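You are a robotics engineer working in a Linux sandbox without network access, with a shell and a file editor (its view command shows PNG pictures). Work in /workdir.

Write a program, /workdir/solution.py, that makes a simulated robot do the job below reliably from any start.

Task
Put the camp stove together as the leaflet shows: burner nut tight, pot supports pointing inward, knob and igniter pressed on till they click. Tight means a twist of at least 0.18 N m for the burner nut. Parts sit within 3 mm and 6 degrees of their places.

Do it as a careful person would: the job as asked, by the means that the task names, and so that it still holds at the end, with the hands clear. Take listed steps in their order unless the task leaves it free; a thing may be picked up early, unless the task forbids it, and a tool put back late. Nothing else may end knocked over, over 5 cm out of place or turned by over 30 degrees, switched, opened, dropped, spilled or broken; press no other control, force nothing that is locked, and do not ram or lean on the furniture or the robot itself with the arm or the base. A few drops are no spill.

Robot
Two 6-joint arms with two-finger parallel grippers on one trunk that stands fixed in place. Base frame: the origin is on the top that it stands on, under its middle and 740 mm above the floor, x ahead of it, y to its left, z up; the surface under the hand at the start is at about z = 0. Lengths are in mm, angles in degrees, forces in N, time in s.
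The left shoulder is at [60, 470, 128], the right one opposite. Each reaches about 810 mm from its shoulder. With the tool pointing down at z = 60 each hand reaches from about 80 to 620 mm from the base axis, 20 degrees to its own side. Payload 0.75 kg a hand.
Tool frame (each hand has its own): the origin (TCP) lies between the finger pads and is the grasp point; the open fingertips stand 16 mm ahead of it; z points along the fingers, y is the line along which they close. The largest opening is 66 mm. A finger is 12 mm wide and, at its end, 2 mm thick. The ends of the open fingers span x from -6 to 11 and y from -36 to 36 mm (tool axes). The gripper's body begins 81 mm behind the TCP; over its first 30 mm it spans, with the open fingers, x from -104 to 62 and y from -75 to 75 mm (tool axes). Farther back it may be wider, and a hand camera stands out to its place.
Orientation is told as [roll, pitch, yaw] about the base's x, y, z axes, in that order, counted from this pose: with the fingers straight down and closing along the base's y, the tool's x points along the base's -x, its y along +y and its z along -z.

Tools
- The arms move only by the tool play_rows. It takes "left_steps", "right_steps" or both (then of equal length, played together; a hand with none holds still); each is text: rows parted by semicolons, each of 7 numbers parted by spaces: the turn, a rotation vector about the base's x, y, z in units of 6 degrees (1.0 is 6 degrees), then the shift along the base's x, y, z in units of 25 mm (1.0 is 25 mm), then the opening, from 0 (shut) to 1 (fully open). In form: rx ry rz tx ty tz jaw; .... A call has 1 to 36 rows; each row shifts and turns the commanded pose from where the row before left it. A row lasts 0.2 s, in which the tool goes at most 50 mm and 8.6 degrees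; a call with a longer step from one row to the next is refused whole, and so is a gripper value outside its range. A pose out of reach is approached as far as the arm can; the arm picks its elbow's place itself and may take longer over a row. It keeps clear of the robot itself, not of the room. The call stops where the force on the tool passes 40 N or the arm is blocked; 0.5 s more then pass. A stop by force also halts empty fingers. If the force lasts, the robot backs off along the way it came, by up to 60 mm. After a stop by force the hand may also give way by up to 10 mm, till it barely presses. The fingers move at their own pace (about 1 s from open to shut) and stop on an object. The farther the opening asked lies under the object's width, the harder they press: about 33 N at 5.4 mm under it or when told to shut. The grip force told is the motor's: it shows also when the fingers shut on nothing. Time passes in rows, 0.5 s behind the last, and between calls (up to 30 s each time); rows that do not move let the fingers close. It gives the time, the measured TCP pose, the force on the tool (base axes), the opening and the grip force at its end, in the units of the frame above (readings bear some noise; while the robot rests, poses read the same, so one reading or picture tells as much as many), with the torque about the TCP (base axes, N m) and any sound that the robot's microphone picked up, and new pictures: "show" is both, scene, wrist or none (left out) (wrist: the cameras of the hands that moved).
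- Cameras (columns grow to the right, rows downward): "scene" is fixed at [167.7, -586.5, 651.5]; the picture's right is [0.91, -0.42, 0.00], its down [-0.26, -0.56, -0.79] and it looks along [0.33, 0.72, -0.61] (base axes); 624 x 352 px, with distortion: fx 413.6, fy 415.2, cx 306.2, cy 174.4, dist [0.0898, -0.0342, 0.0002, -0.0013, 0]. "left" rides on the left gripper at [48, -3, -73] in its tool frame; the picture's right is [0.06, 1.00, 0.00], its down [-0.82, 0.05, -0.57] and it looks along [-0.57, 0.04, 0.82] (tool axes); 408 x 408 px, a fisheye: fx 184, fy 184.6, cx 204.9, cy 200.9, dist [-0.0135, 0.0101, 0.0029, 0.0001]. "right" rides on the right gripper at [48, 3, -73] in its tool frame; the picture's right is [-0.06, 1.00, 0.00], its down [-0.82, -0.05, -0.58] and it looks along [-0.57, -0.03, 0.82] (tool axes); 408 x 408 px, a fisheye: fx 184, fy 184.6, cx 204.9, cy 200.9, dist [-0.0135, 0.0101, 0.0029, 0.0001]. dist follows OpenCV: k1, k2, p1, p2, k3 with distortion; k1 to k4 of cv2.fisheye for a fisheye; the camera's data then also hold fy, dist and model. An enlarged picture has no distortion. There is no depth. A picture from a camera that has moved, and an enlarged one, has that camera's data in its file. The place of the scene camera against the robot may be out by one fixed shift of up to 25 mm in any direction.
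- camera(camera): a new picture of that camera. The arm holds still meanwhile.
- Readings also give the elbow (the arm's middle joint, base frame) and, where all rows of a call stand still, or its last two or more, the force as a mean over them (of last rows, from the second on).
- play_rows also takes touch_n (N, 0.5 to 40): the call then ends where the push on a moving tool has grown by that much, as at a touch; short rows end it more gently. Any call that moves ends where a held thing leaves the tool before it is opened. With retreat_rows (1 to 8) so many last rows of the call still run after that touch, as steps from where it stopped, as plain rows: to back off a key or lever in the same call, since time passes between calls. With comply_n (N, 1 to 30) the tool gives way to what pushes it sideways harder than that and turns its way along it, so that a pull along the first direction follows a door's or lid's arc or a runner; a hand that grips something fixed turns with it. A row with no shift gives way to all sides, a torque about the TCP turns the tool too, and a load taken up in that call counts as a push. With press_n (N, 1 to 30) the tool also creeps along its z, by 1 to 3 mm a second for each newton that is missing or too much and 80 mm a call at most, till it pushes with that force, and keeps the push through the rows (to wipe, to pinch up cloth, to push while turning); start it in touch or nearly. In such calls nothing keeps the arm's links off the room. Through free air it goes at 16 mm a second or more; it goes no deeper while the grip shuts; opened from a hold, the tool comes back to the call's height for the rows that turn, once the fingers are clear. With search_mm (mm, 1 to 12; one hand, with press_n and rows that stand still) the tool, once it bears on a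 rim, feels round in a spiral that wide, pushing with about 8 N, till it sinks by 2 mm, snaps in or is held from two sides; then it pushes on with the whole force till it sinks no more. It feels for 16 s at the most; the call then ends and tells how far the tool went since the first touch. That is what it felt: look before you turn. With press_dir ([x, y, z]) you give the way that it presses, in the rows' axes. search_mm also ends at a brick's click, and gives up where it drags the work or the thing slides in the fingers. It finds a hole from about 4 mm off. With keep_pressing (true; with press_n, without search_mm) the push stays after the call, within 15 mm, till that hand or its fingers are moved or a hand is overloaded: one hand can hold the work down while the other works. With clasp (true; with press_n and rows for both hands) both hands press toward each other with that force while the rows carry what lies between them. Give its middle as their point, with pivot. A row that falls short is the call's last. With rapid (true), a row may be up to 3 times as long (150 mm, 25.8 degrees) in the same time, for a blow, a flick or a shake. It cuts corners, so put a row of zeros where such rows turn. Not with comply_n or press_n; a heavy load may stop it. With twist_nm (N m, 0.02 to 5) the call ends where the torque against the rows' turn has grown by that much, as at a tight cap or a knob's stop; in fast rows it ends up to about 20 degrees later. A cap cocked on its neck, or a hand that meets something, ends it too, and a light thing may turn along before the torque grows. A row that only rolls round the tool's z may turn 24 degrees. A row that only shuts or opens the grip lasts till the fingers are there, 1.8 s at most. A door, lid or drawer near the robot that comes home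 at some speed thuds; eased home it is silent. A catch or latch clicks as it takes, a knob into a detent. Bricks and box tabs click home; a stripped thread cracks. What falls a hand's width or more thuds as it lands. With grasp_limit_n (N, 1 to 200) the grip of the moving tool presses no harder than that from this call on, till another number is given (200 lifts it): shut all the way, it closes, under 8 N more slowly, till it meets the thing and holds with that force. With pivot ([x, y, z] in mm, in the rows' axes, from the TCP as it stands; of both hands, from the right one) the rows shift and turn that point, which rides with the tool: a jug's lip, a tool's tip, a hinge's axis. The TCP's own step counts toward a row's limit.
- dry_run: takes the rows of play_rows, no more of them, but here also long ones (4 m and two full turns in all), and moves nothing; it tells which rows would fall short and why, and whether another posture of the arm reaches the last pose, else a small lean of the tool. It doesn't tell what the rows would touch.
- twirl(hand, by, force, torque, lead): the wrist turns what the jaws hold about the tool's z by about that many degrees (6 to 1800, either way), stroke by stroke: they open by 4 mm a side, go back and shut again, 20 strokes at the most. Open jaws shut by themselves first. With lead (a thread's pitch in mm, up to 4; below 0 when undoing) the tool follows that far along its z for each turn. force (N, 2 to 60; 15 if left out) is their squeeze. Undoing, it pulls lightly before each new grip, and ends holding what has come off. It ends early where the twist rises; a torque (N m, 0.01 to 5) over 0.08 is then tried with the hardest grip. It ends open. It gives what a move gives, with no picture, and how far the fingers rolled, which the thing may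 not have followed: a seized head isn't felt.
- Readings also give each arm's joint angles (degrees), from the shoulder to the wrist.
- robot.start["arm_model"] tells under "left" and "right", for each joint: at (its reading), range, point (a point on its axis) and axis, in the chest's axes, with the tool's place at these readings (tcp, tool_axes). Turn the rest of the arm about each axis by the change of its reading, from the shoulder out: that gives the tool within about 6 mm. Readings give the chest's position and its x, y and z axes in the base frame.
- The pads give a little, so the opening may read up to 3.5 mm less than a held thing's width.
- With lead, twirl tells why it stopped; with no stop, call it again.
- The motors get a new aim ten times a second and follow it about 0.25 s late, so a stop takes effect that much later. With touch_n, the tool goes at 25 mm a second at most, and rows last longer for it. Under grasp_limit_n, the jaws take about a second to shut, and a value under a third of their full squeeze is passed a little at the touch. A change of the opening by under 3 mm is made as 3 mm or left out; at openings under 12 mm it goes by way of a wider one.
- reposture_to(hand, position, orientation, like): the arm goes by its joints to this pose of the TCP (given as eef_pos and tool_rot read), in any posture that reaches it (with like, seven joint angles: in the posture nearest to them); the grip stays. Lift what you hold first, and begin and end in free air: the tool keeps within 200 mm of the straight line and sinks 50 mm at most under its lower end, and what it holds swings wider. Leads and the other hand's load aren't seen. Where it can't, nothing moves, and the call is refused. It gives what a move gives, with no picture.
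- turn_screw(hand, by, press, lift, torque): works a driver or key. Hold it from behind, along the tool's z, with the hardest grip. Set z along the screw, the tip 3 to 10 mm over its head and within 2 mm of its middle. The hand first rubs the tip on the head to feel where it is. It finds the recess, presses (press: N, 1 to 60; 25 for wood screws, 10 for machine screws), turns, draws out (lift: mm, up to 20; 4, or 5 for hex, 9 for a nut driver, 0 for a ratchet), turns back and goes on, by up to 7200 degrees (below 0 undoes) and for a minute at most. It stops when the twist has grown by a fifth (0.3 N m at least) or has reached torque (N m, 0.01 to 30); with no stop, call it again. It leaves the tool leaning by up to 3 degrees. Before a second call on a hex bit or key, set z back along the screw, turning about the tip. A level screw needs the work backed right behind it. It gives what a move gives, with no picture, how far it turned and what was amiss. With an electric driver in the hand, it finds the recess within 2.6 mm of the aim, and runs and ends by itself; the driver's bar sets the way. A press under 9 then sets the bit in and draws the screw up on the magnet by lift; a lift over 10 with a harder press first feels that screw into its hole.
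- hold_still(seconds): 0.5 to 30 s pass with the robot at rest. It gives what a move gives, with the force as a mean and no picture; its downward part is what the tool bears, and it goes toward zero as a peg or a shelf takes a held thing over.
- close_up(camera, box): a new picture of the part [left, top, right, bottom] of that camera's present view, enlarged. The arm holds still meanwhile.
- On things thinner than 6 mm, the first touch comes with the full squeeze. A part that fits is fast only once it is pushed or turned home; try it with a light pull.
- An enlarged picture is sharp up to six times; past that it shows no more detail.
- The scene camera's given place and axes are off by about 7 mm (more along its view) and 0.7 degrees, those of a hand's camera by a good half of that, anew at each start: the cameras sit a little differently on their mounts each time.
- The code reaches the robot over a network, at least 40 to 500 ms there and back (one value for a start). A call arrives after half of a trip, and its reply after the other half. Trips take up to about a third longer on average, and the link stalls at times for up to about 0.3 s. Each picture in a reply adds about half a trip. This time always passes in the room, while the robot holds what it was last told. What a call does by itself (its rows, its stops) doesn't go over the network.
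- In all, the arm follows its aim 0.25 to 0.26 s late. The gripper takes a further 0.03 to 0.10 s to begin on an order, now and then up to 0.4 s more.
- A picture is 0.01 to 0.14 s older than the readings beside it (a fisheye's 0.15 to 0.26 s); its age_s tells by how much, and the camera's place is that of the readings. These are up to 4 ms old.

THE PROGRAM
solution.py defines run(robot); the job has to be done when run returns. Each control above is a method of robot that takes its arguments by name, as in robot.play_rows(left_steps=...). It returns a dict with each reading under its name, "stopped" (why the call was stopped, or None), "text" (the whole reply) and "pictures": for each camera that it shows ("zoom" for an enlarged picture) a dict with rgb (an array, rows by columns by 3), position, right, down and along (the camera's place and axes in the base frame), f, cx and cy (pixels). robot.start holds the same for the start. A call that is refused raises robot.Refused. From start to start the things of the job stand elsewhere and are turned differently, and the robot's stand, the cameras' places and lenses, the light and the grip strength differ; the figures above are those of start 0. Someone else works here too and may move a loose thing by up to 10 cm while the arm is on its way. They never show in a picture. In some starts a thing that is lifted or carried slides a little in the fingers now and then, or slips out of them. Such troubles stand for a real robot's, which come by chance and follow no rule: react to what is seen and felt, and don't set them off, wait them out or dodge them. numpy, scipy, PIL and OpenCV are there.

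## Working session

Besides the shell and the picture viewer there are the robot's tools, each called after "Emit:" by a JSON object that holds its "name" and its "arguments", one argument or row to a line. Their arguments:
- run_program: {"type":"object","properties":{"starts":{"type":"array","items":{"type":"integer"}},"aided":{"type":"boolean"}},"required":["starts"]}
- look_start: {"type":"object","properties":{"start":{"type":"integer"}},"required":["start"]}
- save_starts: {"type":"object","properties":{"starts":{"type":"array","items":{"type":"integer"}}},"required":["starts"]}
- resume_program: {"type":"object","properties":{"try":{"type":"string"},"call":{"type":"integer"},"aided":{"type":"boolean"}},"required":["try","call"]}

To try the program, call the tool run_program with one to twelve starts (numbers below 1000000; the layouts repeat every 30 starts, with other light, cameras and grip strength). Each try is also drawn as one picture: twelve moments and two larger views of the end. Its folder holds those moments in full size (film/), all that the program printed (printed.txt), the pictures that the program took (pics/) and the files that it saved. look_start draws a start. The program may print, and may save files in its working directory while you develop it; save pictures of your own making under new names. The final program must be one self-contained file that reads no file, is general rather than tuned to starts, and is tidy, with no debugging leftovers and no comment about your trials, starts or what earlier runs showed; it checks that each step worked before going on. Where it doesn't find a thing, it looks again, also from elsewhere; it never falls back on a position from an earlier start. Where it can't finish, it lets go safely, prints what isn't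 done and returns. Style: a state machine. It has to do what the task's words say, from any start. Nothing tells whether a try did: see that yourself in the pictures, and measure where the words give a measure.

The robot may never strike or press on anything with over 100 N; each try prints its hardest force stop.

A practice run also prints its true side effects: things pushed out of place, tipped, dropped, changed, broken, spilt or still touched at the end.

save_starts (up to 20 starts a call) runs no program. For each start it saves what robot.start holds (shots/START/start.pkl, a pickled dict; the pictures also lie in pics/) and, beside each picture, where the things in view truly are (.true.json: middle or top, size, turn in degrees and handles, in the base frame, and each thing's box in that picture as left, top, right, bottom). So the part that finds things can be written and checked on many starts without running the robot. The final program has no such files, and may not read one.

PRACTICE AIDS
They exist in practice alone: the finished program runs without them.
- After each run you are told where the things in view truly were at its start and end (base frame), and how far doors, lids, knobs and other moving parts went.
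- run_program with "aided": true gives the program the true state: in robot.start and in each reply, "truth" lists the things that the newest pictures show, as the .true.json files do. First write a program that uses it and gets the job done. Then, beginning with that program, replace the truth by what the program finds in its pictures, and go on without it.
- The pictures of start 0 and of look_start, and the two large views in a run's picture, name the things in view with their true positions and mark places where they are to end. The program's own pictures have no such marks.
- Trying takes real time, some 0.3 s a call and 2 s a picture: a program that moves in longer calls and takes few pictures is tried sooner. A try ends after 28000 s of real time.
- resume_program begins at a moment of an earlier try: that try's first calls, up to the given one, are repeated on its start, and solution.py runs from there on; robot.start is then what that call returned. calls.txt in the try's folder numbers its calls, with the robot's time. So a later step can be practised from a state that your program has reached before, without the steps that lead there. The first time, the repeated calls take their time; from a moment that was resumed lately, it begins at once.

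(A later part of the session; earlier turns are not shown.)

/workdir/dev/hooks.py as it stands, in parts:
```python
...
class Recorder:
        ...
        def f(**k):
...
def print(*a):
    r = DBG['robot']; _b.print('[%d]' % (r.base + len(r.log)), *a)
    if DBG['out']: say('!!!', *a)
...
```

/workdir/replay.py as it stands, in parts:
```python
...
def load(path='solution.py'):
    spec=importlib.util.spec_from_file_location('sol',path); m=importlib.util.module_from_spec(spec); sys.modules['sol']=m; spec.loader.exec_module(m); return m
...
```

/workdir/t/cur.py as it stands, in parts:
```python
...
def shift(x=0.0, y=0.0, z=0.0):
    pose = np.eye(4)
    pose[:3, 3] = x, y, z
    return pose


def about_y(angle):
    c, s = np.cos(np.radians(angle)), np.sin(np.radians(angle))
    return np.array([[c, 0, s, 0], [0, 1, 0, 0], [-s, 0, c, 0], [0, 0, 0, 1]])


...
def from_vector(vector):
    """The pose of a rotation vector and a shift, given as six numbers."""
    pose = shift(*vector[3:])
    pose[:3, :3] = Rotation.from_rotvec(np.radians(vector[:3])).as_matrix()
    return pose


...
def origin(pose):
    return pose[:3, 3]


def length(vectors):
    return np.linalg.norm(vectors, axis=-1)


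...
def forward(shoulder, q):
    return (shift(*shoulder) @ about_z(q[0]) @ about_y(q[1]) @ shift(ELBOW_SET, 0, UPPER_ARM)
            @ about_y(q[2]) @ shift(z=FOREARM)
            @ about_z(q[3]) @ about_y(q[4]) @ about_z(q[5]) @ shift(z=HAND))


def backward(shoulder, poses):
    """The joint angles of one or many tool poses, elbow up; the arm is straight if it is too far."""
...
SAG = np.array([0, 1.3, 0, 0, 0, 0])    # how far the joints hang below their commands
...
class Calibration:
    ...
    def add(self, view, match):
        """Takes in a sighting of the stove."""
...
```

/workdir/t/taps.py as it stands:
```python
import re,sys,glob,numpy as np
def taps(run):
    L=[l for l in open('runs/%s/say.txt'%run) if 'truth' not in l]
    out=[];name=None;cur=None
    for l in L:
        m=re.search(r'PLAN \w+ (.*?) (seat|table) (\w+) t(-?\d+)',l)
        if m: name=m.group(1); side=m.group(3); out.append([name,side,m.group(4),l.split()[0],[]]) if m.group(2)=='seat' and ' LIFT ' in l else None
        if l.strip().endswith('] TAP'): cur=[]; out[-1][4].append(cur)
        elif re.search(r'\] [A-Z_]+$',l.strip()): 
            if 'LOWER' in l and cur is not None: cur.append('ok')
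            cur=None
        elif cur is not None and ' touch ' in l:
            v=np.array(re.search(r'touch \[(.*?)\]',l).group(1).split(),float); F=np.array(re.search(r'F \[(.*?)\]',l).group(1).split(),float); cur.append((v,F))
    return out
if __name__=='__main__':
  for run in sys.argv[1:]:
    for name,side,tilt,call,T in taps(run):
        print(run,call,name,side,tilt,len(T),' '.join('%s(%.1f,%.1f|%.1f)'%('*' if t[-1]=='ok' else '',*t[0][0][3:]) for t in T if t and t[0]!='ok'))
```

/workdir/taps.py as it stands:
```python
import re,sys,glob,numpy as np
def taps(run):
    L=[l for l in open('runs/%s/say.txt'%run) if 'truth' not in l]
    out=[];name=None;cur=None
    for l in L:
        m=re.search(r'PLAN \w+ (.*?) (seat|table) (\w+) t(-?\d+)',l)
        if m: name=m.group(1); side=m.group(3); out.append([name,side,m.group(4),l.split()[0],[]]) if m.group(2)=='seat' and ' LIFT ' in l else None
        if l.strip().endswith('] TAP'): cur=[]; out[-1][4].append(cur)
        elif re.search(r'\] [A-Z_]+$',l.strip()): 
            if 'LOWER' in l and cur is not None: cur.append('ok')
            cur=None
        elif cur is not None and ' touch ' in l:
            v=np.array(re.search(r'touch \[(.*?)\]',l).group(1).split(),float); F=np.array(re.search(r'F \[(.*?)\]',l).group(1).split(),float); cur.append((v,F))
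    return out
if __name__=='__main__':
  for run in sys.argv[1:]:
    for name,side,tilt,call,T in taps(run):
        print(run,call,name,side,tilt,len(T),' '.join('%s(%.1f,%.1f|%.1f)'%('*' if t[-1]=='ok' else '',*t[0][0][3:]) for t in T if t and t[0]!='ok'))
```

Emit:
{"name": "run_program", "arguments": {
  "starts": [38,39,40,41,42,43],
  "aided": true
}}

```text
start 38: the program ran to its end; ended at 1108 s after 642 calls; force stops 0; side effects: none; picture: runs/023_start38/film.png
truly, at the start (base frame, mm): camp stove base middle [379.0, -108.0, 43.0], turned -177.0 degrees; brass air collar middle [435.0, 83.0, 9.0], turned -53.0 degrees; wind guard middle [271.0, 268.0, 7.0], turned -15.0 degrees; copper burner head middle [213.0, -200.0, 12.0], turned -122.0 degrees; flame disc middle [106.0, 117.0, 5.0], turned -140.0 degrees; pot support middle [195.0, -354.0, 43.0], turned 116.0 degrees; pot support middle [225.0, -415.0, 43.0], turned -64.0 degrees; pot support middle [254.0, -325.0, 43.0], turned 116.0 degrees; pot support middle [284.0, -386.0, 43.0], turned -64.0 degrees; burner nut middle [469.0, 208.0, 6.0], turned -103.0 degrees; red gas knob middle [528.0, 113.0, 10.0], turned -73.0 degrees; push igniter middle [178.0, -72.0, 10.0], turned -100.0 degrees; slotted wooden block middle [269.0, -355.0, 10.0], turned -64.0 degrees; leaflet middle [656.0, -177.0, 133.0], turned -94.0 degrees; spare gas cartridge middle [700.0, -620.0, 51.0], turned -69.0 degrees
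truly, at the end (base frame, mm): camp stove base middle [309.0, -23.0, 43.0], turned 173.0 degrees; brass air collar middle [306.0, -46.0, 31.0], turned -81.0 degrees; wind guard middle [307.0, -46.0, 46.0], turned -44.0 degrees; copper burner head middle [306.0, -46.0, 54.0], turned -120.0 degrees; flame disc middle [306.0, -46.0, 70.0], turned -170.0 degrees; pot support middle [276.0, -7.0, 61.0], turned 128.0 degrees; pot support middle [345.0, -16.0, 61.0], turned 38.0 degrees; pot support middle [336.0, -85.0, 61.0], turned -52.0 degrees; pot support middle [267.0, -76.0, 61.0], turned -142.0 degrees; burner nut middle [306.0, -46.0, 81.0], turned -144.0 degrees; red gas knob middle [292.0, 61.0, 31.0], turned -111.0 degrees; push igniter middle [350.0, 53.0, 24.0], turned 34.0 degrees; slotted wooden block middle [268.0, -356.0, 10.0], turned -64.0 degrees
[642] The stove is put together.
cpu 135 s, 642 calls

start 39: the program ran to its end; ended at 1065 s after 613 calls; force stops 0; side effects: none; picture: runs/023_start39/film.png
truly, at the start (base frame, mm): camp stove base middle [291.0, -13.0, 43.0], turned -84.0 degrees; brass air collar middle [459.0, 19.0, 9.0], turned 74.0 degrees; wind guard middle [178.0, 244.0, 7.0], turned 178.0 degrees; copper burner head middle [84.0, 149.0, 12.0], turned -90.0 degrees; flame disc middle [437.0, 254.0, 5.0], turned 47.0 degrees; pot support middle [246.0, -210.0, 43.0], turned 103.0 degrees; pot support middle [261.0, -276.0, 43.0], turned -77.0 degrees; pot support middle [309.0, -196.0, 43.0], turned 103.0 degrees; pot support middle [324.0, -262.0, 43.0], turned -77.0 degrees; burner nut middle [457.0, -83.0, 6.0], turned 164.0 degrees; red gas knob middle [301.0, 289.0, 10.0], turned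 94.0 degrees; push igniter middle [463.0, -144.0, 10.0], turned 122.0 degrees; slotted wooden block middle [316.0, -229.0, 10.0], turned -77.0 degrees; leaflet middle [629.0, -19.0, 133.0], turned -92.0 degrees; spare gas cartridge middle [650.0, -520.0, 51.0], turned -69.0 degrees
truly, at the end (base frame, mm): camp stove base middle [289.0, -24.0, 43.0], turned -88.0 degrees; brass air collar middle [312.0, -24.0, 31.0], turned 48.0 degrees; wind guard middle [312.0, -23.0, 46.0], turned 178.0 degrees; copper burner head middle [312.0, -23.0, 54.0], turned -60.0 degrees; flame disc middle [313.0, -23.0, 70.0], turned 12.0 degrees; pot support middle [346.0, 13.0, 61.0], turned 47.0 degrees; pot support middle [278.0, -59.0, 61.0], turned -133.0 degrees; pot support middle [277.0, 10.0, 61.0], turned 137.0 degrees; pot support middle [348.0, -57.0, 61.0], turned -43.0 degrees; burner nut middle [312.0, -23.0, 81.0], turned 164.0 degrees; red gas knob middle [209.0, -54.0, 31.0], turned 115.0 degrees; push igniter middle [207.0, 4.0, 24.0], turned 131.0 degrees; slotted wooden block middle [316.0, -229.0, 10.0], turned -77.0 degrees; spare gas cartridge middle [650.0, -520.0, 51.0], turned -69.0 degrees
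[403] check: the pot support does not sit right
[423] check: the pot support does not sit right
[613] The stove is put together.
cpu 121 s, 613 calls

start 40: the program ran to its end; ended at 1047 s after 596 calls; force stops 0; side effects: none; picture: runs/023_start40/film.png
truly, at the start (base frame, mm): camp stove base middle [278.0, -56.0, 43.0], turned -93.0 degrees; brass air collar middle [210.0, 123.0, 9.0], turned 30.0 degrees; wind guard middle [267.0, 248.0, 7.0], turned -18.0 degrees; copper burner head middle [393.0, 109.0, 12.0], turned -79.0 degrees; flame disc middle [173.0, 313.0, 5.0], turned 63.0 degrees; pot support middle [145.0, -297.0, 43.0], turned 109.0 degrees; pot support middle [167.0, -361.0, 43.0], turned -71.0 degrees; pot support middle [207.0, -276.0, 43.0], turned 109.0 degrees; pot support middle [229.0, -340.0, 43.0], turned -71.0 degrees; burner nut middle [447.0, 150.0, 6.0], turned -29.0 degrees; red gas knob middle [140.0, 98.0, 10.0], turned 38.0 degrees; push igniter middle [367.0, -282.0, 10.0], turned -135.0 degrees; slotted wooden block middle [218.0, -308.0, 10.0], turned -71.0 degrees; leaflet middle [609.0, -115.0, 133.0], turned -86.0 degrees
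truly, at the end (base frame, mm): camp stove base middle [277.0, -57.0, 43.0], turned -94.0 degrees; brass air collar middle [300.0, -58.0, 31.0], turned 40.0 degrees; wind guard middle [300.0, -59.0, 46.0], turned -29.0 degrees; copper burner head middle [300.0, -59.0, 54.0], turned -97.0 degrees; flame disc middle [300.0, -59.0, 70.0], turned 158.0 degrees; pot support middle [268.0, -22.0, 61.0], turned 131.0 degrees; pot support middle [337.0, -27.0, 61.0], turned 41.0 degrees; pot support middle [332.0, -96.0, 61.0], turned -49.0 degrees; pot support middle [263.0, -90.0, 61.0], turned -139.0 degrees; burner nut middle [300.0, -59.0, 81.0], turned -89.0 degrees; red gas knob middle [194.0, -79.0, 31.0], turned 74.0 degrees; push igniter middle [199.0, -21.0, 24.0], turned 135.0 degrees; slotted wooden block middle [217.0, -308.0, 10.0], turned -71.0 degrees; spare gas cartridge middle [650.0, -570.0, 51.0], turned -69.0 degrees
[596] The stove is put together.
cpu 98 s, 596 calls

start 41: the program ran to its end; ended at 1045 s after 595 calls; force stops 0; side effects: none; picture: runs/023_start41/film.png
truly, at the start (base frame, mm): camp stove base middle [307.0, 0.0, 43.0], turned -90.0 degrees; brass air collar middle [236.0, 179.0, 9.0], turned -125.0 degrees; wind guard middle [462.0, 295.0, 7.0], turned 63.0 degrees; copper burner head middle [261.0, 292.0, 12.0], turned 34.0 degrees; flame disc middle [346.0, 172.0, 5.0], turned 48.0 degrees; pot support middle [263.0, -220.0, 43.0], turned 72.0 degrees; pot support middle [242.0, -284.0, 43.0], turned -108.0 degrees; pot support middle [325.0, -240.0, 43.0], turned 72.0 degrees; pot support middle [304.0, -304.0, 43.0], turned -108.0 degrees; burner nut middle [410.0, 120.0, 6.0], turned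 -40.0 degrees; red gas knob middle [453.0, 51.0, 10.0], turned 102.0 degrees; push igniter middle [290.0, -129.0, 10.0], turned 138.0 degrees; slotted wooden block middle [314.0, -272.0, 10.0], turned -108.0 degrees; leaflet middle [591.0, -16.0, 133.0], turned -91.0 degrees
truly, at the end (base frame, mm): camp stove base middle [224.0, -9.0, 43.0], turned -95.0 degrees; brass air collar middle [247.0, -10.0, 31.0], turned -134.0 degrees; wind guard middle [247.0, -10.0, 46.0], turned 17.0 degrees; copper burner head middle [248.0, -11.0, 54.0], turned -4.0 degrees; flame disc middle [247.0, -10.0, 70.0], turned 22.0 degrees; pot support middle [285.0, 21.0, 61.0], turned 40.0 degrees; pot support middle [210.0, -42.0, 61.0], turned -140.0 degrees; pot support middle [216.0, 27.0, 61.0], turned 130.0 degrees; pot support middle [279.0, -48.0, 61.0], turned -50.0 degrees; burner nut middle [247.0, -10.0, 81.0], turned -86.0 degrees; red gas knob middle [141.0, -30.0, 31.0], turned 104.0 degrees; push igniter middle [146.0, 28.0, 24.0], turned 153.0 degrees; slotted wooden block middle [314.0, -273.0, 10.0], turned -108.0 degrees; spare gas cartridge middle [650.0, -520.0, 51.0], turned -69.0 degrees
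[595] The stove is put together.
cpu 120 s, 595 calls

start 42: the program ran to its end; ended at 1087 s after 645 calls; force stops 0; side effects: none; picture: runs/023_start42/film.png
truly, at the start (base frame, mm): camp stove base middle [432.0, -54.0, 43.0], turned 179.0 degrees; brass air collar middle [569.0, -20.0, 9.0], turned -2.0 degrees; wind guard middle [323.0, 218.0, 7.0], turned 83.0 degrees; copper burner head middle [566.0, 58.0, 12.0], turned -170.0 degrees; flame disc middle [484.0, 141.0, 5.0], turned -154.0 degrees; pot support middle [328.0, -250.0, 43.0], turned 99.0 degrees; pot support middle [339.0, -317.0, 43.0], turned -81.0 degrees; pot support middle [392.0, -240.0, 43.0], turned 99.0 degrees; pot support middle [403.0, -307.0, 43.0], turned -81.0 degrees; burner nut middle [484.0, 294.0, 6.0], turned 122.0 degrees; red gas knob middle [313.0, -38.0, 10.0], turned 101.0 degrees; push igniter middle [564.0, -191.0, 10.0], turned 67.0 degrees; slotted wooden block middle [397.0, -273.0, 10.0], turned -81.0 degrees; leaflet middle [724.0, 65.0, 133.0], turned -93.0 degrees
truly, at the end (base frame, mm): camp stove base middle [425.0, -55.0, 43.0], turned 177.0 degrees; pot support middle [461.0, -45.0, 61.0], turned 43.0 degrees; pot support middle [388.0, -111.0, 61.0], turned -137.0 degrees; pot support middle [391.0, -42.0, 61.0], turned 132.0 degrees; pot support middle [458.0, -115.0, 61.0], turned -48.0 degrees; burner nut middle [424.0, -78.0, 81.0], turned 95.0 degrees; red gas knob middle [401.0, 27.0, 31.0], turned 69.0 degrees; push igniter middle [459.0, 24.0, 24.0], turned 75.0 degrees; slotted wooden block middle [396.0, -274.0, 10.0], turned -81.0 degrees
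[210] grip: the burner nut is not seen where it was
[645] The stove is put together.
cpu 131 s, 645 calls

start 43: the program ran to its end; ended at 1404 s after 708 calls; force stops 0; side effects: none; picture: runs/023_start43/film.png
truly, at the start (base frame, mm): camp stove base middle [451.0, 7.0, 43.0], turned -162.0 degrees; brass air collar middle [296.0, -91.0, 9.0], turned -132.0 degrees; wind guard middle [284.0, 110.0, 7.0], turned -17.0 degrees; copper burner head middle [186.0, 136.0, 12.0], turned -172.0 degrees; flame disc middle [484.0, 225.0, 5.0], turned 49.0 degrees; pot support middle [286.0, -265.0, 43.0], turned 94.0 degrees; pot support middle [291.0, -333.0, 43.0], turned -86.0 degrees; pot support middle [351.0, -261.0, 43.0], turned 94.0 degrees; pot support middle [356.0, -328.0, 43.0], turned -86.0 degrees; burner nut middle [567.0, 175.0, 6.0], turned 92.0 degrees; red gas knob middle [268.0, 266.0, 10.0], turned -131.0 degrees; push igniter middle [500.0, -210.0, 10.0], turned -65.0 degrees; slotted wooden block middle [353.0, -294.0, 10.0], turned -86.0 degrees; leaflet middle [711.0, 9.0, 133.0], turned -91.0 degrees
truly, at the end (base frame, mm): camp stove base middle [197.0, -70.0, 43.0], turned 134.0 degrees; brass air collar middle [180.0, -86.0, 31.0], turned 175.0 degrees; wind guard middle [180.0, -86.0, 46.0], turned -35.0 degrees; copper burner head middle [180.0, -86.0, 54.0], turned 177.0 degrees; flame disc middle [180.0, -86.0, 70.0], turned 1.0 degrees; pot support middle [181.0, -37.0, 61.0], turned 89.0 degrees; pot support middle [180.0, -135.0, 61.0], turned -91.0 degrees; pot support middle [229.0, -87.0, 61.0], turned -1.0 degrees; pot support middle [131.0, -85.0, 61.0], turned 179.0 degrees; burner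 nut middle [180.0, -86.0, 81.0], turned 31.0 degrees; red gas knob middle [235.0, 7.0, 31.0], turned 143.0 degrees; push igniter middle [276.0, -35.0, 24.0], turned 57.0 degrees; slotted wooden block middle [351.0, -296.0, 10.0], turned -85.0 degrees
[208] drag: the stove base is not seen where it was
[708] The stove is put together.
cpu 120 s, 708 calls
```

View /workdir/runs/023_start43/film.png

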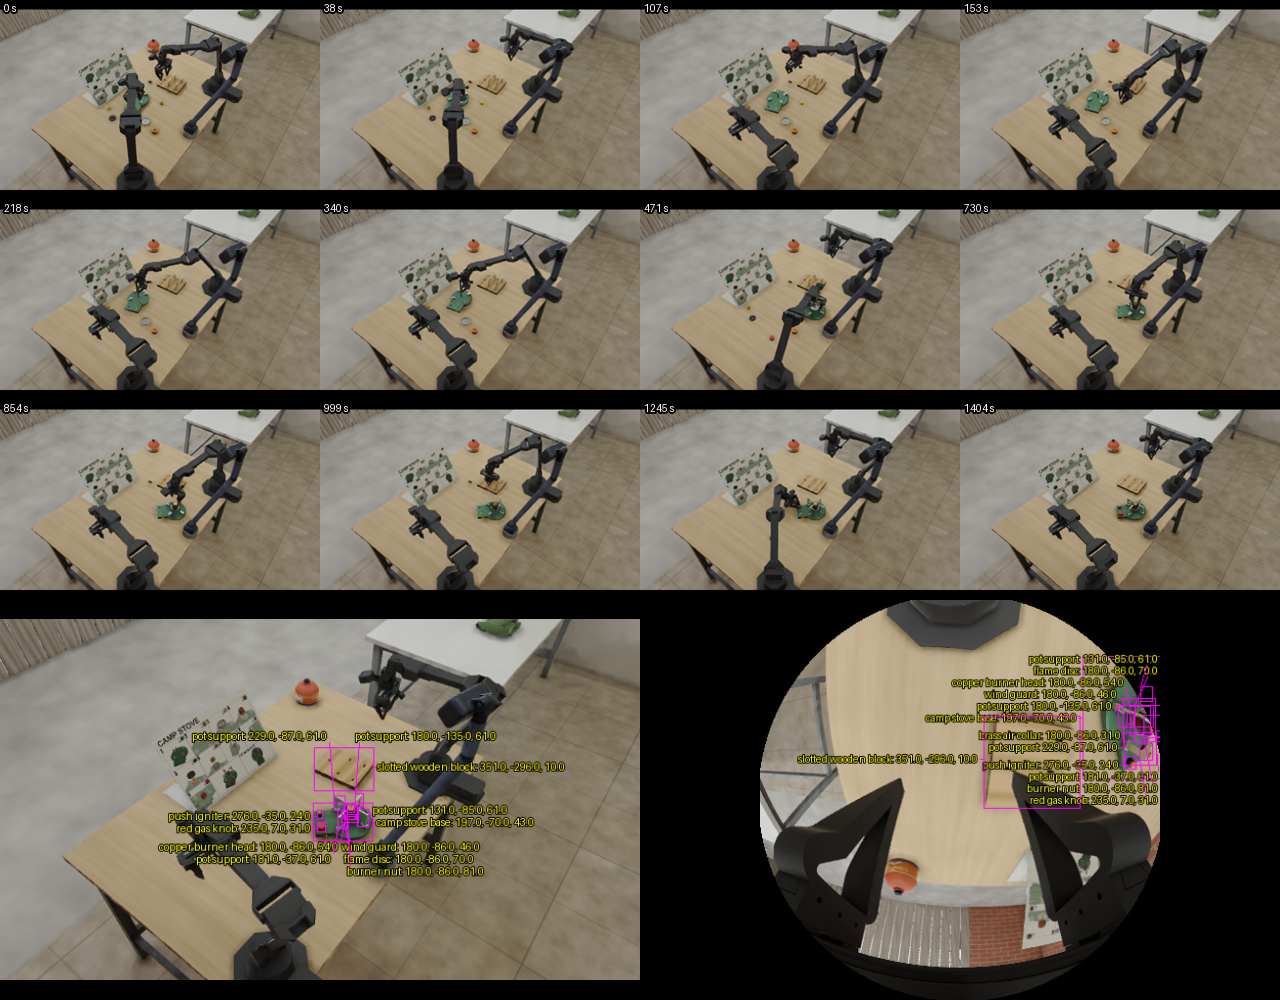

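```bash
cd /workdir; for r in 39 43; do echo == $r; grep -E "PLAN|!!!" runs/023_start$r/say.txt | cut -c1-150; done; python3 taps.py 023_start38 023_start39 023_start40 023_start41 023_start42 023_start43 2>&1 | tail -30
```

```text
== 39
[84 124s] PLAN LIFT air collar seat left t10 [457.  18.  22.] q[48. -1. 70. -6.] c0.0 -> left t10 [310. -12.  44.] q[72. -1. 61. -6.] c0.1
[119 177s] PLAN LIFT wind guard seat left t0 [177. 243.  19.] q[138.  -3.  45.   1.] c0.0 -> left t0 [312. -13.  59.] q[56. -3. 81. -5.] c0.0
[150 224s] PLAN LIFT burner head seat left t0 [ 81. 149.  29.] q[123.  -3.  50.  -3.] c0.0 -> left t0 [312. -13.  72.] q[ 54.  -3.  83. -15.] c0.0
[185 276s] PLAN LIFT flame disc seat left t0 [438. 252.  18.] q[96. -3. 58.  4.] c0.9 -> left t0 [312. -13.  83.] q[53. -3. 85. -5.] c0.0
[215 321s] PLAN LIFT burner nut seat right t0 [454. -81.  18.] q[56. -2. 75. -4.] c0.3 -> right t0 [311.  -7.  93.] q[60. -2. 81. -3.] c0.3
[245 369s] PLAN RUN_DOWN burner nut seat right t0 [309. -11. 101.] q[  61.   -2.   81. -153.] c0.0 -> -
[350 559s] PLAN LIFT pot support seat right t0 [ 256. -282.   48.] q[133.  -2.  50. -58.] c0.0 -> right t0 [269. -63.  66.] q[87. -2. 66. 17.] c0.0
[377 602s] PLAN LIFT pot support seat right t0 [ 320. -269.   48.] q[121.  -2.  52. -63.] c0.1 -> right t0 [349. -61.  66.] q[ 73.  -2.  72. -81.] c0.
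[403 642s] !!! check: the pot support does not sit right
[406 646s] PLAN PRESS pot support seat right t0 [349. -61.  66.] q[ 73.  -2.  72. -81.] c0.1 -> -
[423 675s] !!! check: the pot support does not sit right
[426 679s] PLAN PRESS pot support seat right t0 [349. -61.  66.] q[ 73.  -2.  72. -81.] c0.1 -> -
[443 714s] PLAN LIFT pot support seat right t0 [ 303. -190.   48.] q[111.  -2.  55. 128.] c0.2 -> right t0 [267.  17.  66.] q[ 62.  -2.  77. 112.] c0.
[474 769s] PLAN LIFT pot support seat right t-15 [ 239. -204.   48.] q[130.  16.  41. 116.] c0.2 -> right t-15 [345.  16.  66.] q[  69.   -6.   58. -1
[504 833s] PLAN LIFT igniter table right t90 [ 465. -140.   21.] q[69. -2. 69.  8.] c0.0 -> right t90 [ 138. -140.   21.] q[120.  -2.  48.  78.] c0.1
[520 894s] PLAN LIFT igniter seat right t-45 [ 142. -140.   20.] q[ 109.   35.   76. -142.] c0.7 -> right t-45 [195.  11.  36.] q[ 49. -38. 102. -52.]
[545 942s] PLAN PRESS igniter seat right t0 [207.   6.  41.] q[77. -2. 68. 33.] c0.0 -> -
[561 968s] PLAN LIFT gas knob seat left t0 [302. 289.  20.] q[128.  -3.  47.  -3.] c0.0 -> left t0 [207. -54.  41.] q[ 58.  -3.  78. -62.] c0.1
[613 1065s] !!! The stove is put together.
== 43
[71 139s] PLAN LIFT air collar seat right t20 [296. -87.  23.] q[110.  -4.  33.  -0.] c0.0 -> right t20 [457. -10.  45.] q[ 60.  -1.  58. -10.] c0.1
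[195 362s] PLAN DRAG stove base table right t20 [443. -28.  78.] q[ 54.  13.  74. -61.] c0.1 -> right t20 [190. -85.  78.] q[114.  12.  45. -45.] c0.1
[208 396s] !!! drag: the stove base is not seen where it was
[216 410s] PLAN LIFT wind guard seat left t10 [283. 113.  20.] q[109.   1.  43.   3.] c0.0 -> left t10 [179. -84.  60.] q[61.  2. 67. -1.] c0.0
[251 476s] PLAN LIFT burner head seat left t10 [185. 137.  30.] q[123.   2.  39.   1.] c0.0 -> left t10 [182. -83.  73.] q[60.  2. 69. -1.] c0.0
[282 528s] PLAN LIFT flame disc seat left t10 [482. 228.  19.] q[91.  2. 49.  1.] c0.9 -> left t10 [182. -83.  85.] q[58.  2. 71. -1.] c0.0
[312 582s] PLAN LIFT burner nut seat left t10 [566. 183.  19.] q[58.  2. 64.  1.] c0.3 -> left t10 [182. -83.  94.] q[57.  2. 73. -1.] c0.3
[337 628s] PLAN RUN_DOWN burner nut seat right t0 [182. -82. 101.] q[  97.   -5.   71. -149.] c0.0 -> -
[446 854s] PLAN LIFT pot support seat right t0 [ 292. -335.   48.] q[133.  -5.  53. -62.] c0.1 -> right t0 [ 179. -141.   66.] q[114.  -5.  60. -16.] 
[480 914s] PLAN LIFT pot support seat right t0 [ 356. -331.   48.] q[121.  -5.  56. -66.] c0.1 -> right t0 [123. -84.  66.] q[104.  -5.  63.  84.] c0.
[514 976s] PLAN LIFT pot support seat right t0 [ 349. -250.   48.] q[112.  -5.  58. 126.] c0.2 -> right t0 [236. -86.  66.] q[  96.   -5.   66. -111.]
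[548 1040s] PLAN LIFT pot support seat right t0 [ 284. -254.   48.] q[124.  -5.  55. 133.] c0.2 -> right t0 [180. -27.  66.] q[ 86.  -5.  70. 168.] c1
[576 1094s] PLAN LIFT igniter table right t-90 [ 498. -206.   21.] q[73. -5. 70. 27.] c0.0 -> right t-90 [132.  80.  21.] q[ 54.  -5.  79. -95.] c0.1
[593 1161s] PLAN LIFT igniter seat left t-45 [142.  80.  20.] q[ 94. -37.  80. 137.] c0.7 -> left t-45 [284. -29.  36.] q[ 51. -42.  88. -68.] c0.5
[634 1253s] PLAN PRESS igniter seat right t0 [277. -30.  41.] q[ 78.  -5.  70. -18.] c0.0 -> -
[651 1284s] PLAN LIFT gas knob seat left t0 [268. 267.  20.] q[130.   2.  46.  -4.] c0.0 -> left t0 [232.   7.  41.] q[77.  2. 69. 57.] c0.0
[708 1404s] !!! The stove is put together.
023_start41 [216 burner nut left 0 1 *(-0.1,-0.8|6.7)
023_start41 [341 pot support right 0 1 *(0.0,0.0|12.5)
023_start41 [368 pot support right 0 1 *(-0.0,0.4|12.9)
023_start41 [398 pot support right 0 2 (0.4,-0.4|15.3) *(0.2,-0.1|14.3)
023_start41 [429 pot support right 0 1 *(-0.1,0.4|12.0)
023_start41 [474 igniter right -40 4 (-0.0,-1.3|12.8) (0.6,-0.2|9.9) (-1.2,1.2|14.1) *(0.4,-0.2|10.3)
023_start41 [532 gas knob left 10 1 *(0.2,0.2|13.5)
023_start42 [76 air collar right 30 1 *(-0.2,-0.7|62.0)
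023_start42 [110 wind guard left 30 1 *(0.1,-0.4|43.1)
023_start42 [144 burner head left 30 1 *(0.2,-1.0|38.4)
023_start42 [176 flame disc left 30 1 *(-0.5,-1.3|13.6)
023_start42 [206 burner nut left 30 0 
023_start42 [216 burner nut left 30 2 (-0.5,-0.4|8.7) *(-0.1,-0.5|8.4)
023_start42 [360 pot support right 0 1 *(0.1,-0.3|12.9)
023_start42 [388 pot support right 0 2 (-0.4,0.6|15.1) *(0.1,-0.5|15.4)
023_start42 [420 pot support right 0 2 (-0.0,-0.4|15.3) *(-0.1,0.4|11.4)
023_start42 [452 pot support right 15 4 (-0.4,0.9|14.8) (0.4,-1.0|15.3) (-0.2,0.1|14.9) *(-0.2,-0.4|15.5)
023_start42 [516 igniter left -45 5 (-0.5,-0.5|12.8) (0.4,0.8|12.7) (-0.0,1.1|12.3) (0.3,-0.3|12.1) *(0.3,0.3|9.4)
023_start42 [589 gas knob left 10 1 *(0.6,-0.1|13.5)
023_start43 [71 air collar right 20 8 (-0.8,-1.4|62.2) *(0.4,-0.6|66.3) *(0.6,0.4|65.1) *(-2.3,1.0|61.3) (3.2,1.0|63.4) *(-2.1,0.8|61.6) *(-0.4,-1.4|62.3) *(-2.0,2.6|62.4)
023_start43 [216 wind guard left 10 1 *(-0.2,0.0|39.9)
023_start43 [251 burner head left 10 1 *(-0.0,-0.4|40.1)
023_start43 [282 flame disc left 10 1 *(-0.1,0.8|16.9)
023_start43 [312 burner nut left 10 1 *(0.4,0.4|7.1)
023_start43 [446 pot support right 0 3 (-1.0,0.9|15.3) (1.2,0.7|15.7) *(-0.8,0.0|11.2)
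023_start43 [480 pot support right 0 2 (1.0,-1.2|15.6) *(-0.3,0.6|13.6)
023_start43 [514 pot support right 0 1 *(-0.4,0.1|12.7)
023_start43 [548 pot support right 0 1 *(-0.6,0.3|10.7)
023_start43 [593 igniter left -45 4 (0.2,-0.7|13.3) (2.1,-1.8|13.9) (-0.8,-0.0|15.5) *(-1.0,1.4|14.6)
023_start43 [651 gas knob left 0 2 (0.1,-0.2|12.2) *(0.5,1.7|13.2)
```

```bash
cd /workdir; cut -c1-150 runs/023_start43/say.txt | awk -F'[][ ]' '$2>=71 && $2<=140' | grep -v "settle\|truth camp" | head -120
```

```text
[71 139s]   missing [] leaflet [620.  14.   0.]
[71 139s] PLAN LIFT air collar seat right t20 [296. -87.  23.] q[110.  -4.  33.  -0.] c0.0 -> right t20 [457. -10.  45.] q[ 60.  -1.  58. -10.] c0.1
[71 139s] GRIP
[74 149s]     see air collar 0.80 80 at [295.3 -86.7  -2.5] off [-0.2  0.1  0.  -0.5 -0.3 -2.5]
[76 153s]     see air collar 0.87 86 at [296.7 -88.3  -1.5] off [-0.2  0.1 -0.   1.3 -1.5 -1.5]
[78 158s]    jaw 0 F [-2.3 -2.7  3.9] tw -0.010 w 22.9
[78 158s] LIFT
[79 158s]       truth brass air collar [296.0, -94.0, 30.0] -132.0 1
[80 160s]       truth brass air collar [298.0, -97.0, 131.0] -132.0 1
[81 163s]     see air collar 0.94 64 at [297.  -93.3 120. ] off [-0.3 -0.   0.  -0.3 -0.1  0.8]
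[81 163s] APPROACH
[82 163s]       truth brass air collar [457.0, -16.0, 130.0] -134.0 0
[83 167s]     see stove base 0.97 236 at [457.7  -8.8   1.4] off [ 0.1 -0.   0.1 -1.1 -0.7  1.4]
[84 167s]     see air collar 0.95 64 at [455.9  -9.2 121.7] off [-0.   0.   0.   0.1 -0.  -0.1]
[85 167s]       truth brass air collar [459.0, -13.0, 105.0] -133.0 0
[85 170s] ALIGN
[86 170s]     see stove base 0.94 194 at [457.7  -8.9   1.4] off [ 0.1 -0.  -0.1  0.1  0.1  1.4]
[87 170s]     see air collar 0.94 64 at [458.6  -6.4  96.6] off [ 0.  0. -0. -0.  0.  0.]
[87 170s] TAP
[88 170s]       truth brass air collar [458.0, -15.0, 94.0] -133.0 1
[92 177s]       truth brass air collar [459.0, -16.0, 94.0] -133.0 0
[92 180s]    touch [-0.1  0.1  0.1 -0.8 -1.4 62.2] F [ 0.7 -0.4  1.2] tw -0.030 w 22.9
[93 182s]    touch [-0.2 -0.2  0.1  0.6 -1.7 61.5] F [0.6 0.  1.2] tw 0.007 w 22.9
[94 182s]       truth brass air collar [459.0, -16.0, 99.0] -133.0 0
[94 183s] TAP
[97 188s]    touch [-0.4 -0.2 -0.1  0.4 -0.6 66.3] F [4.5 5.3 1. ] tw -0.035 w 22.9
[98 188s]       truth brass air collar [459.0, -15.0, 91.0] -134.0 0
[98 191s]    touch [-0.2 -0.3 -0.3 -0.2 -0.  59.6] F [2.7 2.9 2.4] tw 0.002 w 22.9
[99 191s]       truth brass air collar [458.0, -16.0, 84.0] -134.0 0
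[99 193s]    touch [-0.1 -0.1 -0.4 -1.3  0.1 52.5] F [5.5 6.2 1.8] tw -0.005 w 22.9
[99 193s] LOWER
[100 193s]       truth brass air collar [459.0, -15.0, 81.0] -134.0 0
[100 194s]    touch [-0.2 -0.6 -0.5  0.1 -0.5 48.8] F [-0.1  0.5  2.7] tw -0.016 w 22.9
[101 194s]       truth brass air collar [458.0, -16.0, 78.0] -133.0 0
[101 197s]    press 3 [-0.2 -0.1  0.  -1.  -0.3 46.1] F [2.3 2.5 0.5] tw 0.000 w 22.9
[102 197s]       truth brass air collar [458.0, -17.0, 70.0] -124.0 0
[102 199s]    press 8 [-0.3  0.9  0.1 -4.3 -0.5 38.3] F [6.  7.  4.1] tw -0.044 w 22.2
[103 199s]     see air collar 0.97 47 at [457.2 -10.6  61.4] off [ 0.1 -0.8 -0.   2.3 -0.  -0.1]
[105 201s]       truth brass air collar [457.0, -18.0, 103.0] -123.0 1
[105 206s] ALIGN
[106 206s]     see stove base 0.96 193 at [456.5 -10.5   1.3] off [ 0.1 -0.  -0.6  1.6  1.1  1.3]
[107 206s]     see air collar 0.94 62 at [456.4 -11.   95. ] off [ 0.1 -0.  -0.  -0.1  0.   0.1]
[107 206s] TAP
[108 206s]       truth brass air collar [460.0, -17.0, 99.0] -124.0 0
[110 212s]    touch [-0.2 -0.1 -0.   0.6  0.4 65.1] F [-1.3 -3.6  0.3] tw -0.040 w 22.2
[111 212s]       truth brass air collar [457.0, -16.0, 93.0] -124.0 0
[111 214s]    touch [-0.3 -0.2 -0.1  0.8  0.1 61.4] F [2.2 2.7 2.9] tw -0.011 w 22.2
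[112 214s]       truth brass air collar [457.0, -16.0, 88.0] -124.0 0
[112 216s]    touch [-0.2 -0.5 -0.2  0.8  0.4 56.9] F [1.7 2.6 2.2] tw 0.014 w 22.2
[112 216s] LOWER
[113 216s]       truth brass air collar [457.0, -16.0, 84.0] -124.0 0
[113 218s]    touch [-0.2 -0.6 -0.3  0.7  0.3 52.2] F [2.6 1.  1.9] tw 0.027 w 22.2
[114 218s]       truth brass air collar [457.0, -17.0, 78.0] -124.0 0
[114 220s]    touch [-0.2 -0.5 -0.4 -0.3 -0.1 46.2] F [2.5 2.2 2.8] tw 0.029 w 22.2
[115 220s]       truth brass air collar [457.0, -17.0, 74.0] -124.0 0
[115 222s]    touch [-0.1 -0.6 -0.2 -0.7  0.2 41.9] F [3.2 2.3 2.1] tw 0.013 w 22.2
[116 222s]       truth brass air collar [457.0, -17.0, 69.0] -124.0 1
[116 224s]    touch [-0.2 -0.7 -0.2 -0.9 -0.  37.6] F [1.5 2.  3.1] tw 0.009 w 22.2
[117 224s]       truth brass air collar [457.0, -17.0, 65.0] -124.0 1
[117 225s]    touch [-0.2 -0.8 -0.3 -0.9 -0.3 32.7] F [1.1 2.5 1.9] tw 0.027 w 22.2
[118 225s]       truth brass air collar [457.0, -17.0, 59.0] -124.0 1
[118 227s]    touch [-0.2 -0.8 -0.3 -0.6 -0.6 27. ] F [0.7 2.5 2.1] tw -0.006 w 22.2
[119 227s]       truth brass air collar [457.0, -17.0, 55.0] -124.0 0
[119 229s]    touch [-0.2 -0.6 -0.3  0.  -0.5 23.2] F [-0.3 -0.5  3.6] tw 0.008 w 22.2
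[120 229s]       truth brass air collar [457.0, -18.0, 52.0] -124.0 0
[120 232s]    press 3 [-0.3 -0.1 -0.1 -1.5 -0.5 20.4] F [1.2 0.2 0.1] tw 0.001 w 22.2
[121 232s]       truth brass air collar [454.0, -21.0, 42.0] -124.0 1
[121 234s]    press 8 [-0.5  1.4  0.2 -6.7 -0.1 10.6] F [3.  2.2 1.6] tw -0.025 w 22.2
[122 234s]     see air collar 0.91 48 at [453.1 -15.8  34.1] off [ 0.1 -1.   0.   0.2 -0.   0. ]
[124 236s]       truth brass air collar [452.0, -21.0, 104.0] -124.0 1
[124 242s] ALIGN
[125 242s]     see stove base 0.96 188 at [451.3 -16.1   1.5] off [ 0.1 -0.  -1.8  6.7  3.7  1.5]
[126 242s]     see air collar 0.98 64 at [450.9 -14.6  95.9] off [ 0.1  0.  -0.   0.   0.  -0. ]
[126 242s] TAP
[127 242s]       truth brass air collar [451.0, -23.0, 99.0] -126.0 0
[129 246s]       truth brass air collar [450.0, -23.0, 94.0] -126.0 0
[129 248s]    touch [-0.  -0.2 -0.1 -2.3  1.  61.3] F [5.9 6.4 3. ] tw 0.021 w 22.2
[130 248s]       truth brass air collar [451.0, -23.0, 91.0] -126.0 1
[130 250s]    touch [-0.1 -0.6 -0.2 -1.2  0.1 59.3] F [4.8 5.9 2.5] tw -0.002 w 22.2
[130 250s] LOWER
[131 250s]       truth brass air collar [452.0, -23.0, 86.0] -126.0 1
[131 252s]    touch [-0.2 -0.6 -0.3 -1.2 -0.2 53.5] F [1.2 1.7 2. ] tw 0.004 w 22.2
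[132 252s]       truth brass air collar [452.0, -22.0, 81.0] -126.0 1
[132 254s]    touch [ 0.  -0.8 -0.  -0.3  0.  48.8] F [1.7 0.9 1.6] tw -0.031 w 22.2
[133 254s]       truth brass air collar [452.0, -23.0, 76.0] -126.0 1
[133 256s]    touch [-0.  -0.9 -0.1 -0.6 -0.3 43.4] F [4.3 5.4 3.1] tw 0.005 w 22.2
[134 256s]       truth brass air collar [452.0, -23.0, 71.0] -126.0 1
[134 258s]    touch [-0.  -0.7 -0.  -0.5 -0.4 39.6] F [-1.9 -2.9  1.5] tw -0.041 w 22.2
[135 260s]    press 3 [-0.  -0.1 -0.1 -2.8 -0.6 38.4] F [-0.1 -1.   0.6] tw -0.004 w 22.2
[136 260s]       truth brass air collar [450.0, -25.0, 63.0] -125.0 0
[136 263s]    press 8 [-0.4  0.7  0.1 -4.3 -0.6 31.5] F [2.3 1.6 2.7] tw -0.026 w 22.2
[137 263s]     see air collar 0.89 44 at [449.8 -19.5  54.9] off [ 0.  -0.6  0.   0.2 -0.  -0. ]
[139 264s]       truth brass air collar [449.0, -27.0, 103.0] -126.0 0
[139 269s] ALIGN
[140 269s]     see stove base 0.96 188 at [447.5 -20.8   1.2] off [ 0.1 -0.  -1.7  4.9  3.5  1.2]
```

```bash
cd /workdir; cut -c1-150 runs/023_start39/say.txt | awk -F'[][ ]' '$2>=388 && $2<=443' | grep -v "settle" | head -90
```

```text
[388 625s]     see stove base 0.98 64 at [307.6 -21.4   1. ] off [-0.   0.1  0.  -0.9 -0.4  1. ]
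[389 625s]     see pot support 0.90 112 at [353.1 -65.  119.5] off [-0.1  0.   0.   0.  -0.1  0. ]
[390 629s] ALIGN
[391 629s]     see stove base 0.98 44 at [308.2 -22.2   1. ] off [-0.1  0.1 -0.1  0.8  0.6  1. ]
[392 629s]     see pot support 0.85 105 at [351.3 -63.1  49.3] off [ 0.   0.  -0.   0.1  0.1  0.1]
[392 629s] TAP
[394 632s]    touch [-0.1 -0.  -0.1  0.   0.1 11.1] F [1.4 1.  1.8] tw 0.000 w 4.0
[394 632s] LOWER
[395 634s]    touch [ 0.  -0.1 -0.2  0.2  0.3  1. ] F [-0.3  0.7  1.7] tw 0.000 w 4.0
[396 636s]    press 3 [ 0.1 -0.1 -0.2  0.3  0.4 -0.2] F [0.3 1.3 9.7] tw -0.030 w 4.0
[397 636s]     see pot support 0.81 101 at [351.7 -64.1  25. ] off [-0.  -0.2  0.1  0.4 -0.1  0.2]
[400 641s] CHECK
[402 642s]     see stove base 0.96 151 at [307.6 -21.8   0.7] off [ 0.  -0.1  0.1 -0.4 -0.6  0.7]
[403 642s]     see pot support 0.80 97 at [349.5 -61.8  24. ] off [ 0.1 -1.3  0.1 -2.1 -0.2 -0.8]
[403 642s] !!! check: the pot support does not sit right
[403 642s] RECOVER
[406 646s] PLAN PRESS pot support seat right t0 [349. -61.  66.] q[ 73.  -2.  72. -81.] c0.1 -> -
[406 646s] GRIP
[408 649s]     see stove base 0.96 149 at [307.9 -21.7   0.9] off [ 0.  -0.1 -0.  -0.1  0.3  0.9]
[409 649s]     see pot support 0.80 97 at [349.6 -61.6  24.1] off [ 0.2 -1.2  0.  -2.2 -0.1 -0.9]
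[411 651s]     see stove base 0.97 75 at [307.9 -22.    0.7] off [ 0.1 -0.1 -0.1  0.3 -0.   0.7]
[412 651s]     see pot support 0.82 100 at [349.8 -62.1  24.1] off [ 0.2 -1.2  0.  -1.9 -0.1 -0.8]
[415 659s]    jaw 0 F [-0.6 -1.6  2. ] tw -0.029 w 4.0
[415 659s] PRESS
[416 661s]    press 6 [40.5 40.9 48.6] F [ 3.   1.5 14.7] tw -0.045 w 4.0
[417 663s]    press 10 [40.5 41.  48.5] F [-0.7 -1.4 16.8] tw 0.011 w 4.0
[420 668s] CHECK
[422 675s]     see stove base 0.94 140 at [308.6 -21.6   0.7] off [ 0.3  0.1 -0.1 -0.3  0.8  0.7]
[423 675s]     see pot support 0.68 66 at [351.8 -63.4  24.7] off [-0.2 -2.8  0.1  0.1 -0.2 -0.2]
[423 675s] !!! check: the pot support does not sit right
[423 675s] RECOVER
[426 679s] PLAN PRESS pot support seat right t0 [349. -61.  66.] q[ 73.  -2.  72. -81.] c0.1 -> -
[426 679s] GRIP
[428 686s]     see stove base 0.96 153 at [307.8 -21.9   0.8] off [ 0.  -0.1  0.1  0.3 -0.9  0.8]
[429 686s]     see pot support 0.76 92 at [350.6 -63.3  25.1] off [ 0.1 -2.1  0.  -0.4 -0.4  0.3]
[431 688s]     see stove base 0.97 71 at [308.  -22.2   0.7] off [ 0.1 -0.  -0.   0.3  0.2  0.7]
[432 688s]     see pot support 0.73 88 at [350.4 -63.8  24.9] off [-0.3 -2.1  0.1 -0.5 -0.7 -0.2]
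[434 694s]    jaw 0 F [-1.  -0.6  1. ] tw 0.001 w 4.0
[434 694s] PRESS
[435 696s]    press 6 [41.9 41.4 49.7] F [-1.1 -3.7 10.3] tw 0.037 w 4.0
[436 699s]    press 10 [41.9 41.4 49.6] F [-1.1 -2.3 15.1] tw -0.006 w 4.0
[439 703s] CHECK
[442 714s]     see stove base 0.94 93 at [307.9 -22.2   0. ] off [-0.   0.2 -0.2  0.1 -0.1  0. ]
[443 714s]     see pot support 0.75 81 at [351.8 -63.6  23.6] off [ 0.4 -0.8 -0.1  0.2  0.8 -0.3]
[443 714s] PLAN LIFT pot support seat right t0 [ 303. -190.   48.] q[111.  -2.  55. 128.] c0.2 -> right t0 [267.  17.  66.] q[ 62.  -2.  77. 112.] c0.
[443 714s] GRIP
```

```bash
cd /workdir; cat > t/fr.py <<'EOF'
import pickle,sys,glob,numpy as np
src=''.join(open(f).read() for f in sorted(glob.glob('src/*.py'))); exec(src)
def pose(r,s):
    p=shift(*r[s+'_eef_pos']); p[:3,:3]=Rotation.from_euler('xyz',r[s+'_tool_rot'],degrees=True).as_matrix(); return p@about_y(180)
ALL=[]
for run in sorted(glob.glob('runs/023_*'))+sorted(glob.glob('runs/021_*')):
    d=pickle.load(open(run+'/log.pkl','rb')); st=d['start']
    for s in ('left','right'):
        sh=np.add(st['arm_model'][s]['point'][1],st['chest position'])
        q=backward(sh,pose(st,s)); cmd=forward(sh,q-SAG); rows=[]; jaw=1
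        for name,k,r in d['log']:
            if name!='play_rows' or s+'_steps' not in k or isinstance(r,tuple): continue
            qs=[backward(sh,cmd)]
            for row in k[s+'_steps'].split(';'):
                v=np.array(row.split(),float); t=origin(cmd)+25*v[3:6]; cmd=from_vector(np.r_[6*v[:3],0,0,0])@cmd; cmd[:3,3]=t; qs.append(backward(sh,cmd))
            q1=backward(sh,pose(r,s))
            if r['stopped'] or 'out of reach' in r['text']: break
            qs=np.array(qs); dq=qs[-1]-qs[max(len(qs)-7,0)]
            w=origin(pose(r,s))-200*pose(r,s)[:3,2]
            if origin(cmd)[2]>100: rows.append(np.r_[dq,qs[-1]-q1,length((origin(cmd)-sh)[:2]),length((w-sh)[:2]),q1[1]])
            q=q1
        rows=np.array(rows); out=''
        for j in (1,2):
          for lo,hi in ((0,400),(400,500),(500,700)):
            m=(rows[:,12]>lo)&(rows[:,12]<=hi); a=rows[m&(rows[:,j]>1.8),6+j]; b=rows[m&(rows[:,j]<-1.8),6+j]
            out+=' | %5.2f(%d) %5.2f(%d)'%(np.median(a) if len(a) else np.nan,len(a),np.median(b) if len(b) else np.nan,len(b))
          out+=' ||'
        print(run[5:],s[0],out)
EOF
python3 - < t/fr.py 2>&1 | grep -v Warn
```

```text
023_start38 l  | -0.50(2) -0.86(10) | -0.48(7) -2.01(3) | -0.58(10) -2.03(2) || | -0.21(9) -0.74(3) |  0.30(3) -0.58(10) | -0.23(7) -0.76(17) ||
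023_start38 r  | -0.93(3) -1.66(7) | -1.02(5) -2.38(3) | -0.83(6) -2.66(3) || |  0.20(7) -0.31(3) |  0.69(3) -0.18(5) |  0.40(6) -0.44(8) ||
023_start39 l  | -0.61(4) -1.10(13) | -0.85(2) -2.19(4) | -0.61(13) -2.44(3) || |  0.08(11) -0.79(6) |  0.12(5) -0.71(3) |  0.30(10) -0.53(18) ||
023_start39 r  | -0.96(1) -1.46(5) | -1.02(2) -2.40(2) | -0.91(3) -3.01(1) || |  0.17(5)  0.12(1) |  0.68(1)  0.18(3) |  0.26(5)  0.38(4) ||
023_start40 l  | -0.11(4) -0.99(12) | -0.66(4) -1.91(3) | -0.92(8) -2.49(2) || | -0.32(9) -1.10(7) | -0.22(3) -0.53(5) |  0.17(14) -0.42(18) ||
023_start40 r  | -0.93(2) -1.69(6) | -0.85(5) -2.62(1) |   nan(0)   nan(0) || |  0.06(5) -0.39(2) |  0.94(1) -0.59(5) |   nan(0)   nan(0) ||
023_start41 l  | -0.77(4) -1.15(9) | -1.18(2) -2.28(6) | -0.90(9)   nan(0) || | -0.51(8) -0.81(5) | -0.11(7) -0.73(6) |  0.08(5) -0.60(15) ||
023_start41 r  | -0.37(1) -1.04(6) | -0.74(4) -1.83(2) | -0.92(3) -2.92(1) || | -0.19(5) -0.55(1) |  0.07(4) -0.37(5) |  0.81(2)  0.87(2) ||
023_start42 l  | -0.50(3) -1.17(8) | -0.97(4) -2.37(3) | -1.28(11) -2.69(5) || |  0.10(7) -0.64(5) |  0.58(3) -0.19(6) |  0.89(14)  0.40(22) ||
023_start42 r  | -0.69(1) -1.37(6) | -0.69(3) -2.40(2) | -0.95(6) -2.66(2) || | -0.20(5) -0.61(1) |  0.56(2) -0.63(3) |  0.58(6) -0.12(8) ||
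023_start43 l  | -0.90(3) -1.34(10) | -0.70(5) -2.26(5) | -0.83(8)   nan(0) || | -0.07(10) -0.55(4) |  0.41(4) -0.60(8) |  0.14(9) -0.62(15) ||
023_start43 r  | -0.63(3) -1.34(8) | -0.64(4) -2.35(2) | -0.70(2) -2.89(2) || | -0.51(5) -0.99(5) | -0.08(3) -1.10(4) |  0.62(9) -0.07(6) ||
021_start31 l  | -0.43(4) -1.11(11) | -0.69(3) -2.30(3) | -0.74(9) -2.14(3) || | -0.07(11) -0.64(4) |  0.56(3) -0.42(5) | -0.15(8) -0.70(15) ||
021_start31 r  | -0.93(3) -1.60(9) | -0.94(9) -2.46(2) | -1.55(1)   nan(0) || |  0.08(8) -0.46(3) |  0.01(5) -0.47(9) |   nan(0)  0.36(2) ||
021_start33 l  | -0.95(3) -1.59(6) | -0.87(5) -2.54(1) |   nan(0)   nan(0) || |  0.22(6) -0.48(3) |  0.50(2) -0.47(4) |   nan(0)   nan(0) ||
021_start33 r  | -0.16(1) -1.06(5) | -0.50(3) -1.94(2) | -0.65(2) -2.49(1) || | -0.02(4) -0.88(2) |  0.30(2) -0.76(3) | -0.31(3) -0.55(2) ||
021_start35 l  | -0.35(3) -1.09(9) | -0.51(4) -2.25(3) | -0.59(6) -2.31(2) || | -0.06(9) -0.94(3) |  0.16(3) -1.10(6) |  0.34(5) -1.71(8) ||
021_start35 r  | -0.83(2) -1.59(6) | -1.05(3) -2.45(1) | -1.26(2) -2.86(1) || |  0.07(6) -0.50(2) |   nan(0) -0.23(3) |  1.22(2)  0.73(1) ||
021_start37 l  | -0.62(12) -1.36(19) | -0.56(9) -1.97(4) | -0.70(1) -2.54(2) || |  0.01(16) -0.68(11) |  0.28(4) -0.76(9) |  0.59(3) -0.81(1) ||
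021_start37 r  | -1.18(13) -1.98(21) | -1.27(15) -2.55(7) | -2.07(2) -3.03(3) || |  0.64(18) -0.05(13) |  1.11(8)  0.32(15) |  1.60(3)  1.49(3) ||
```

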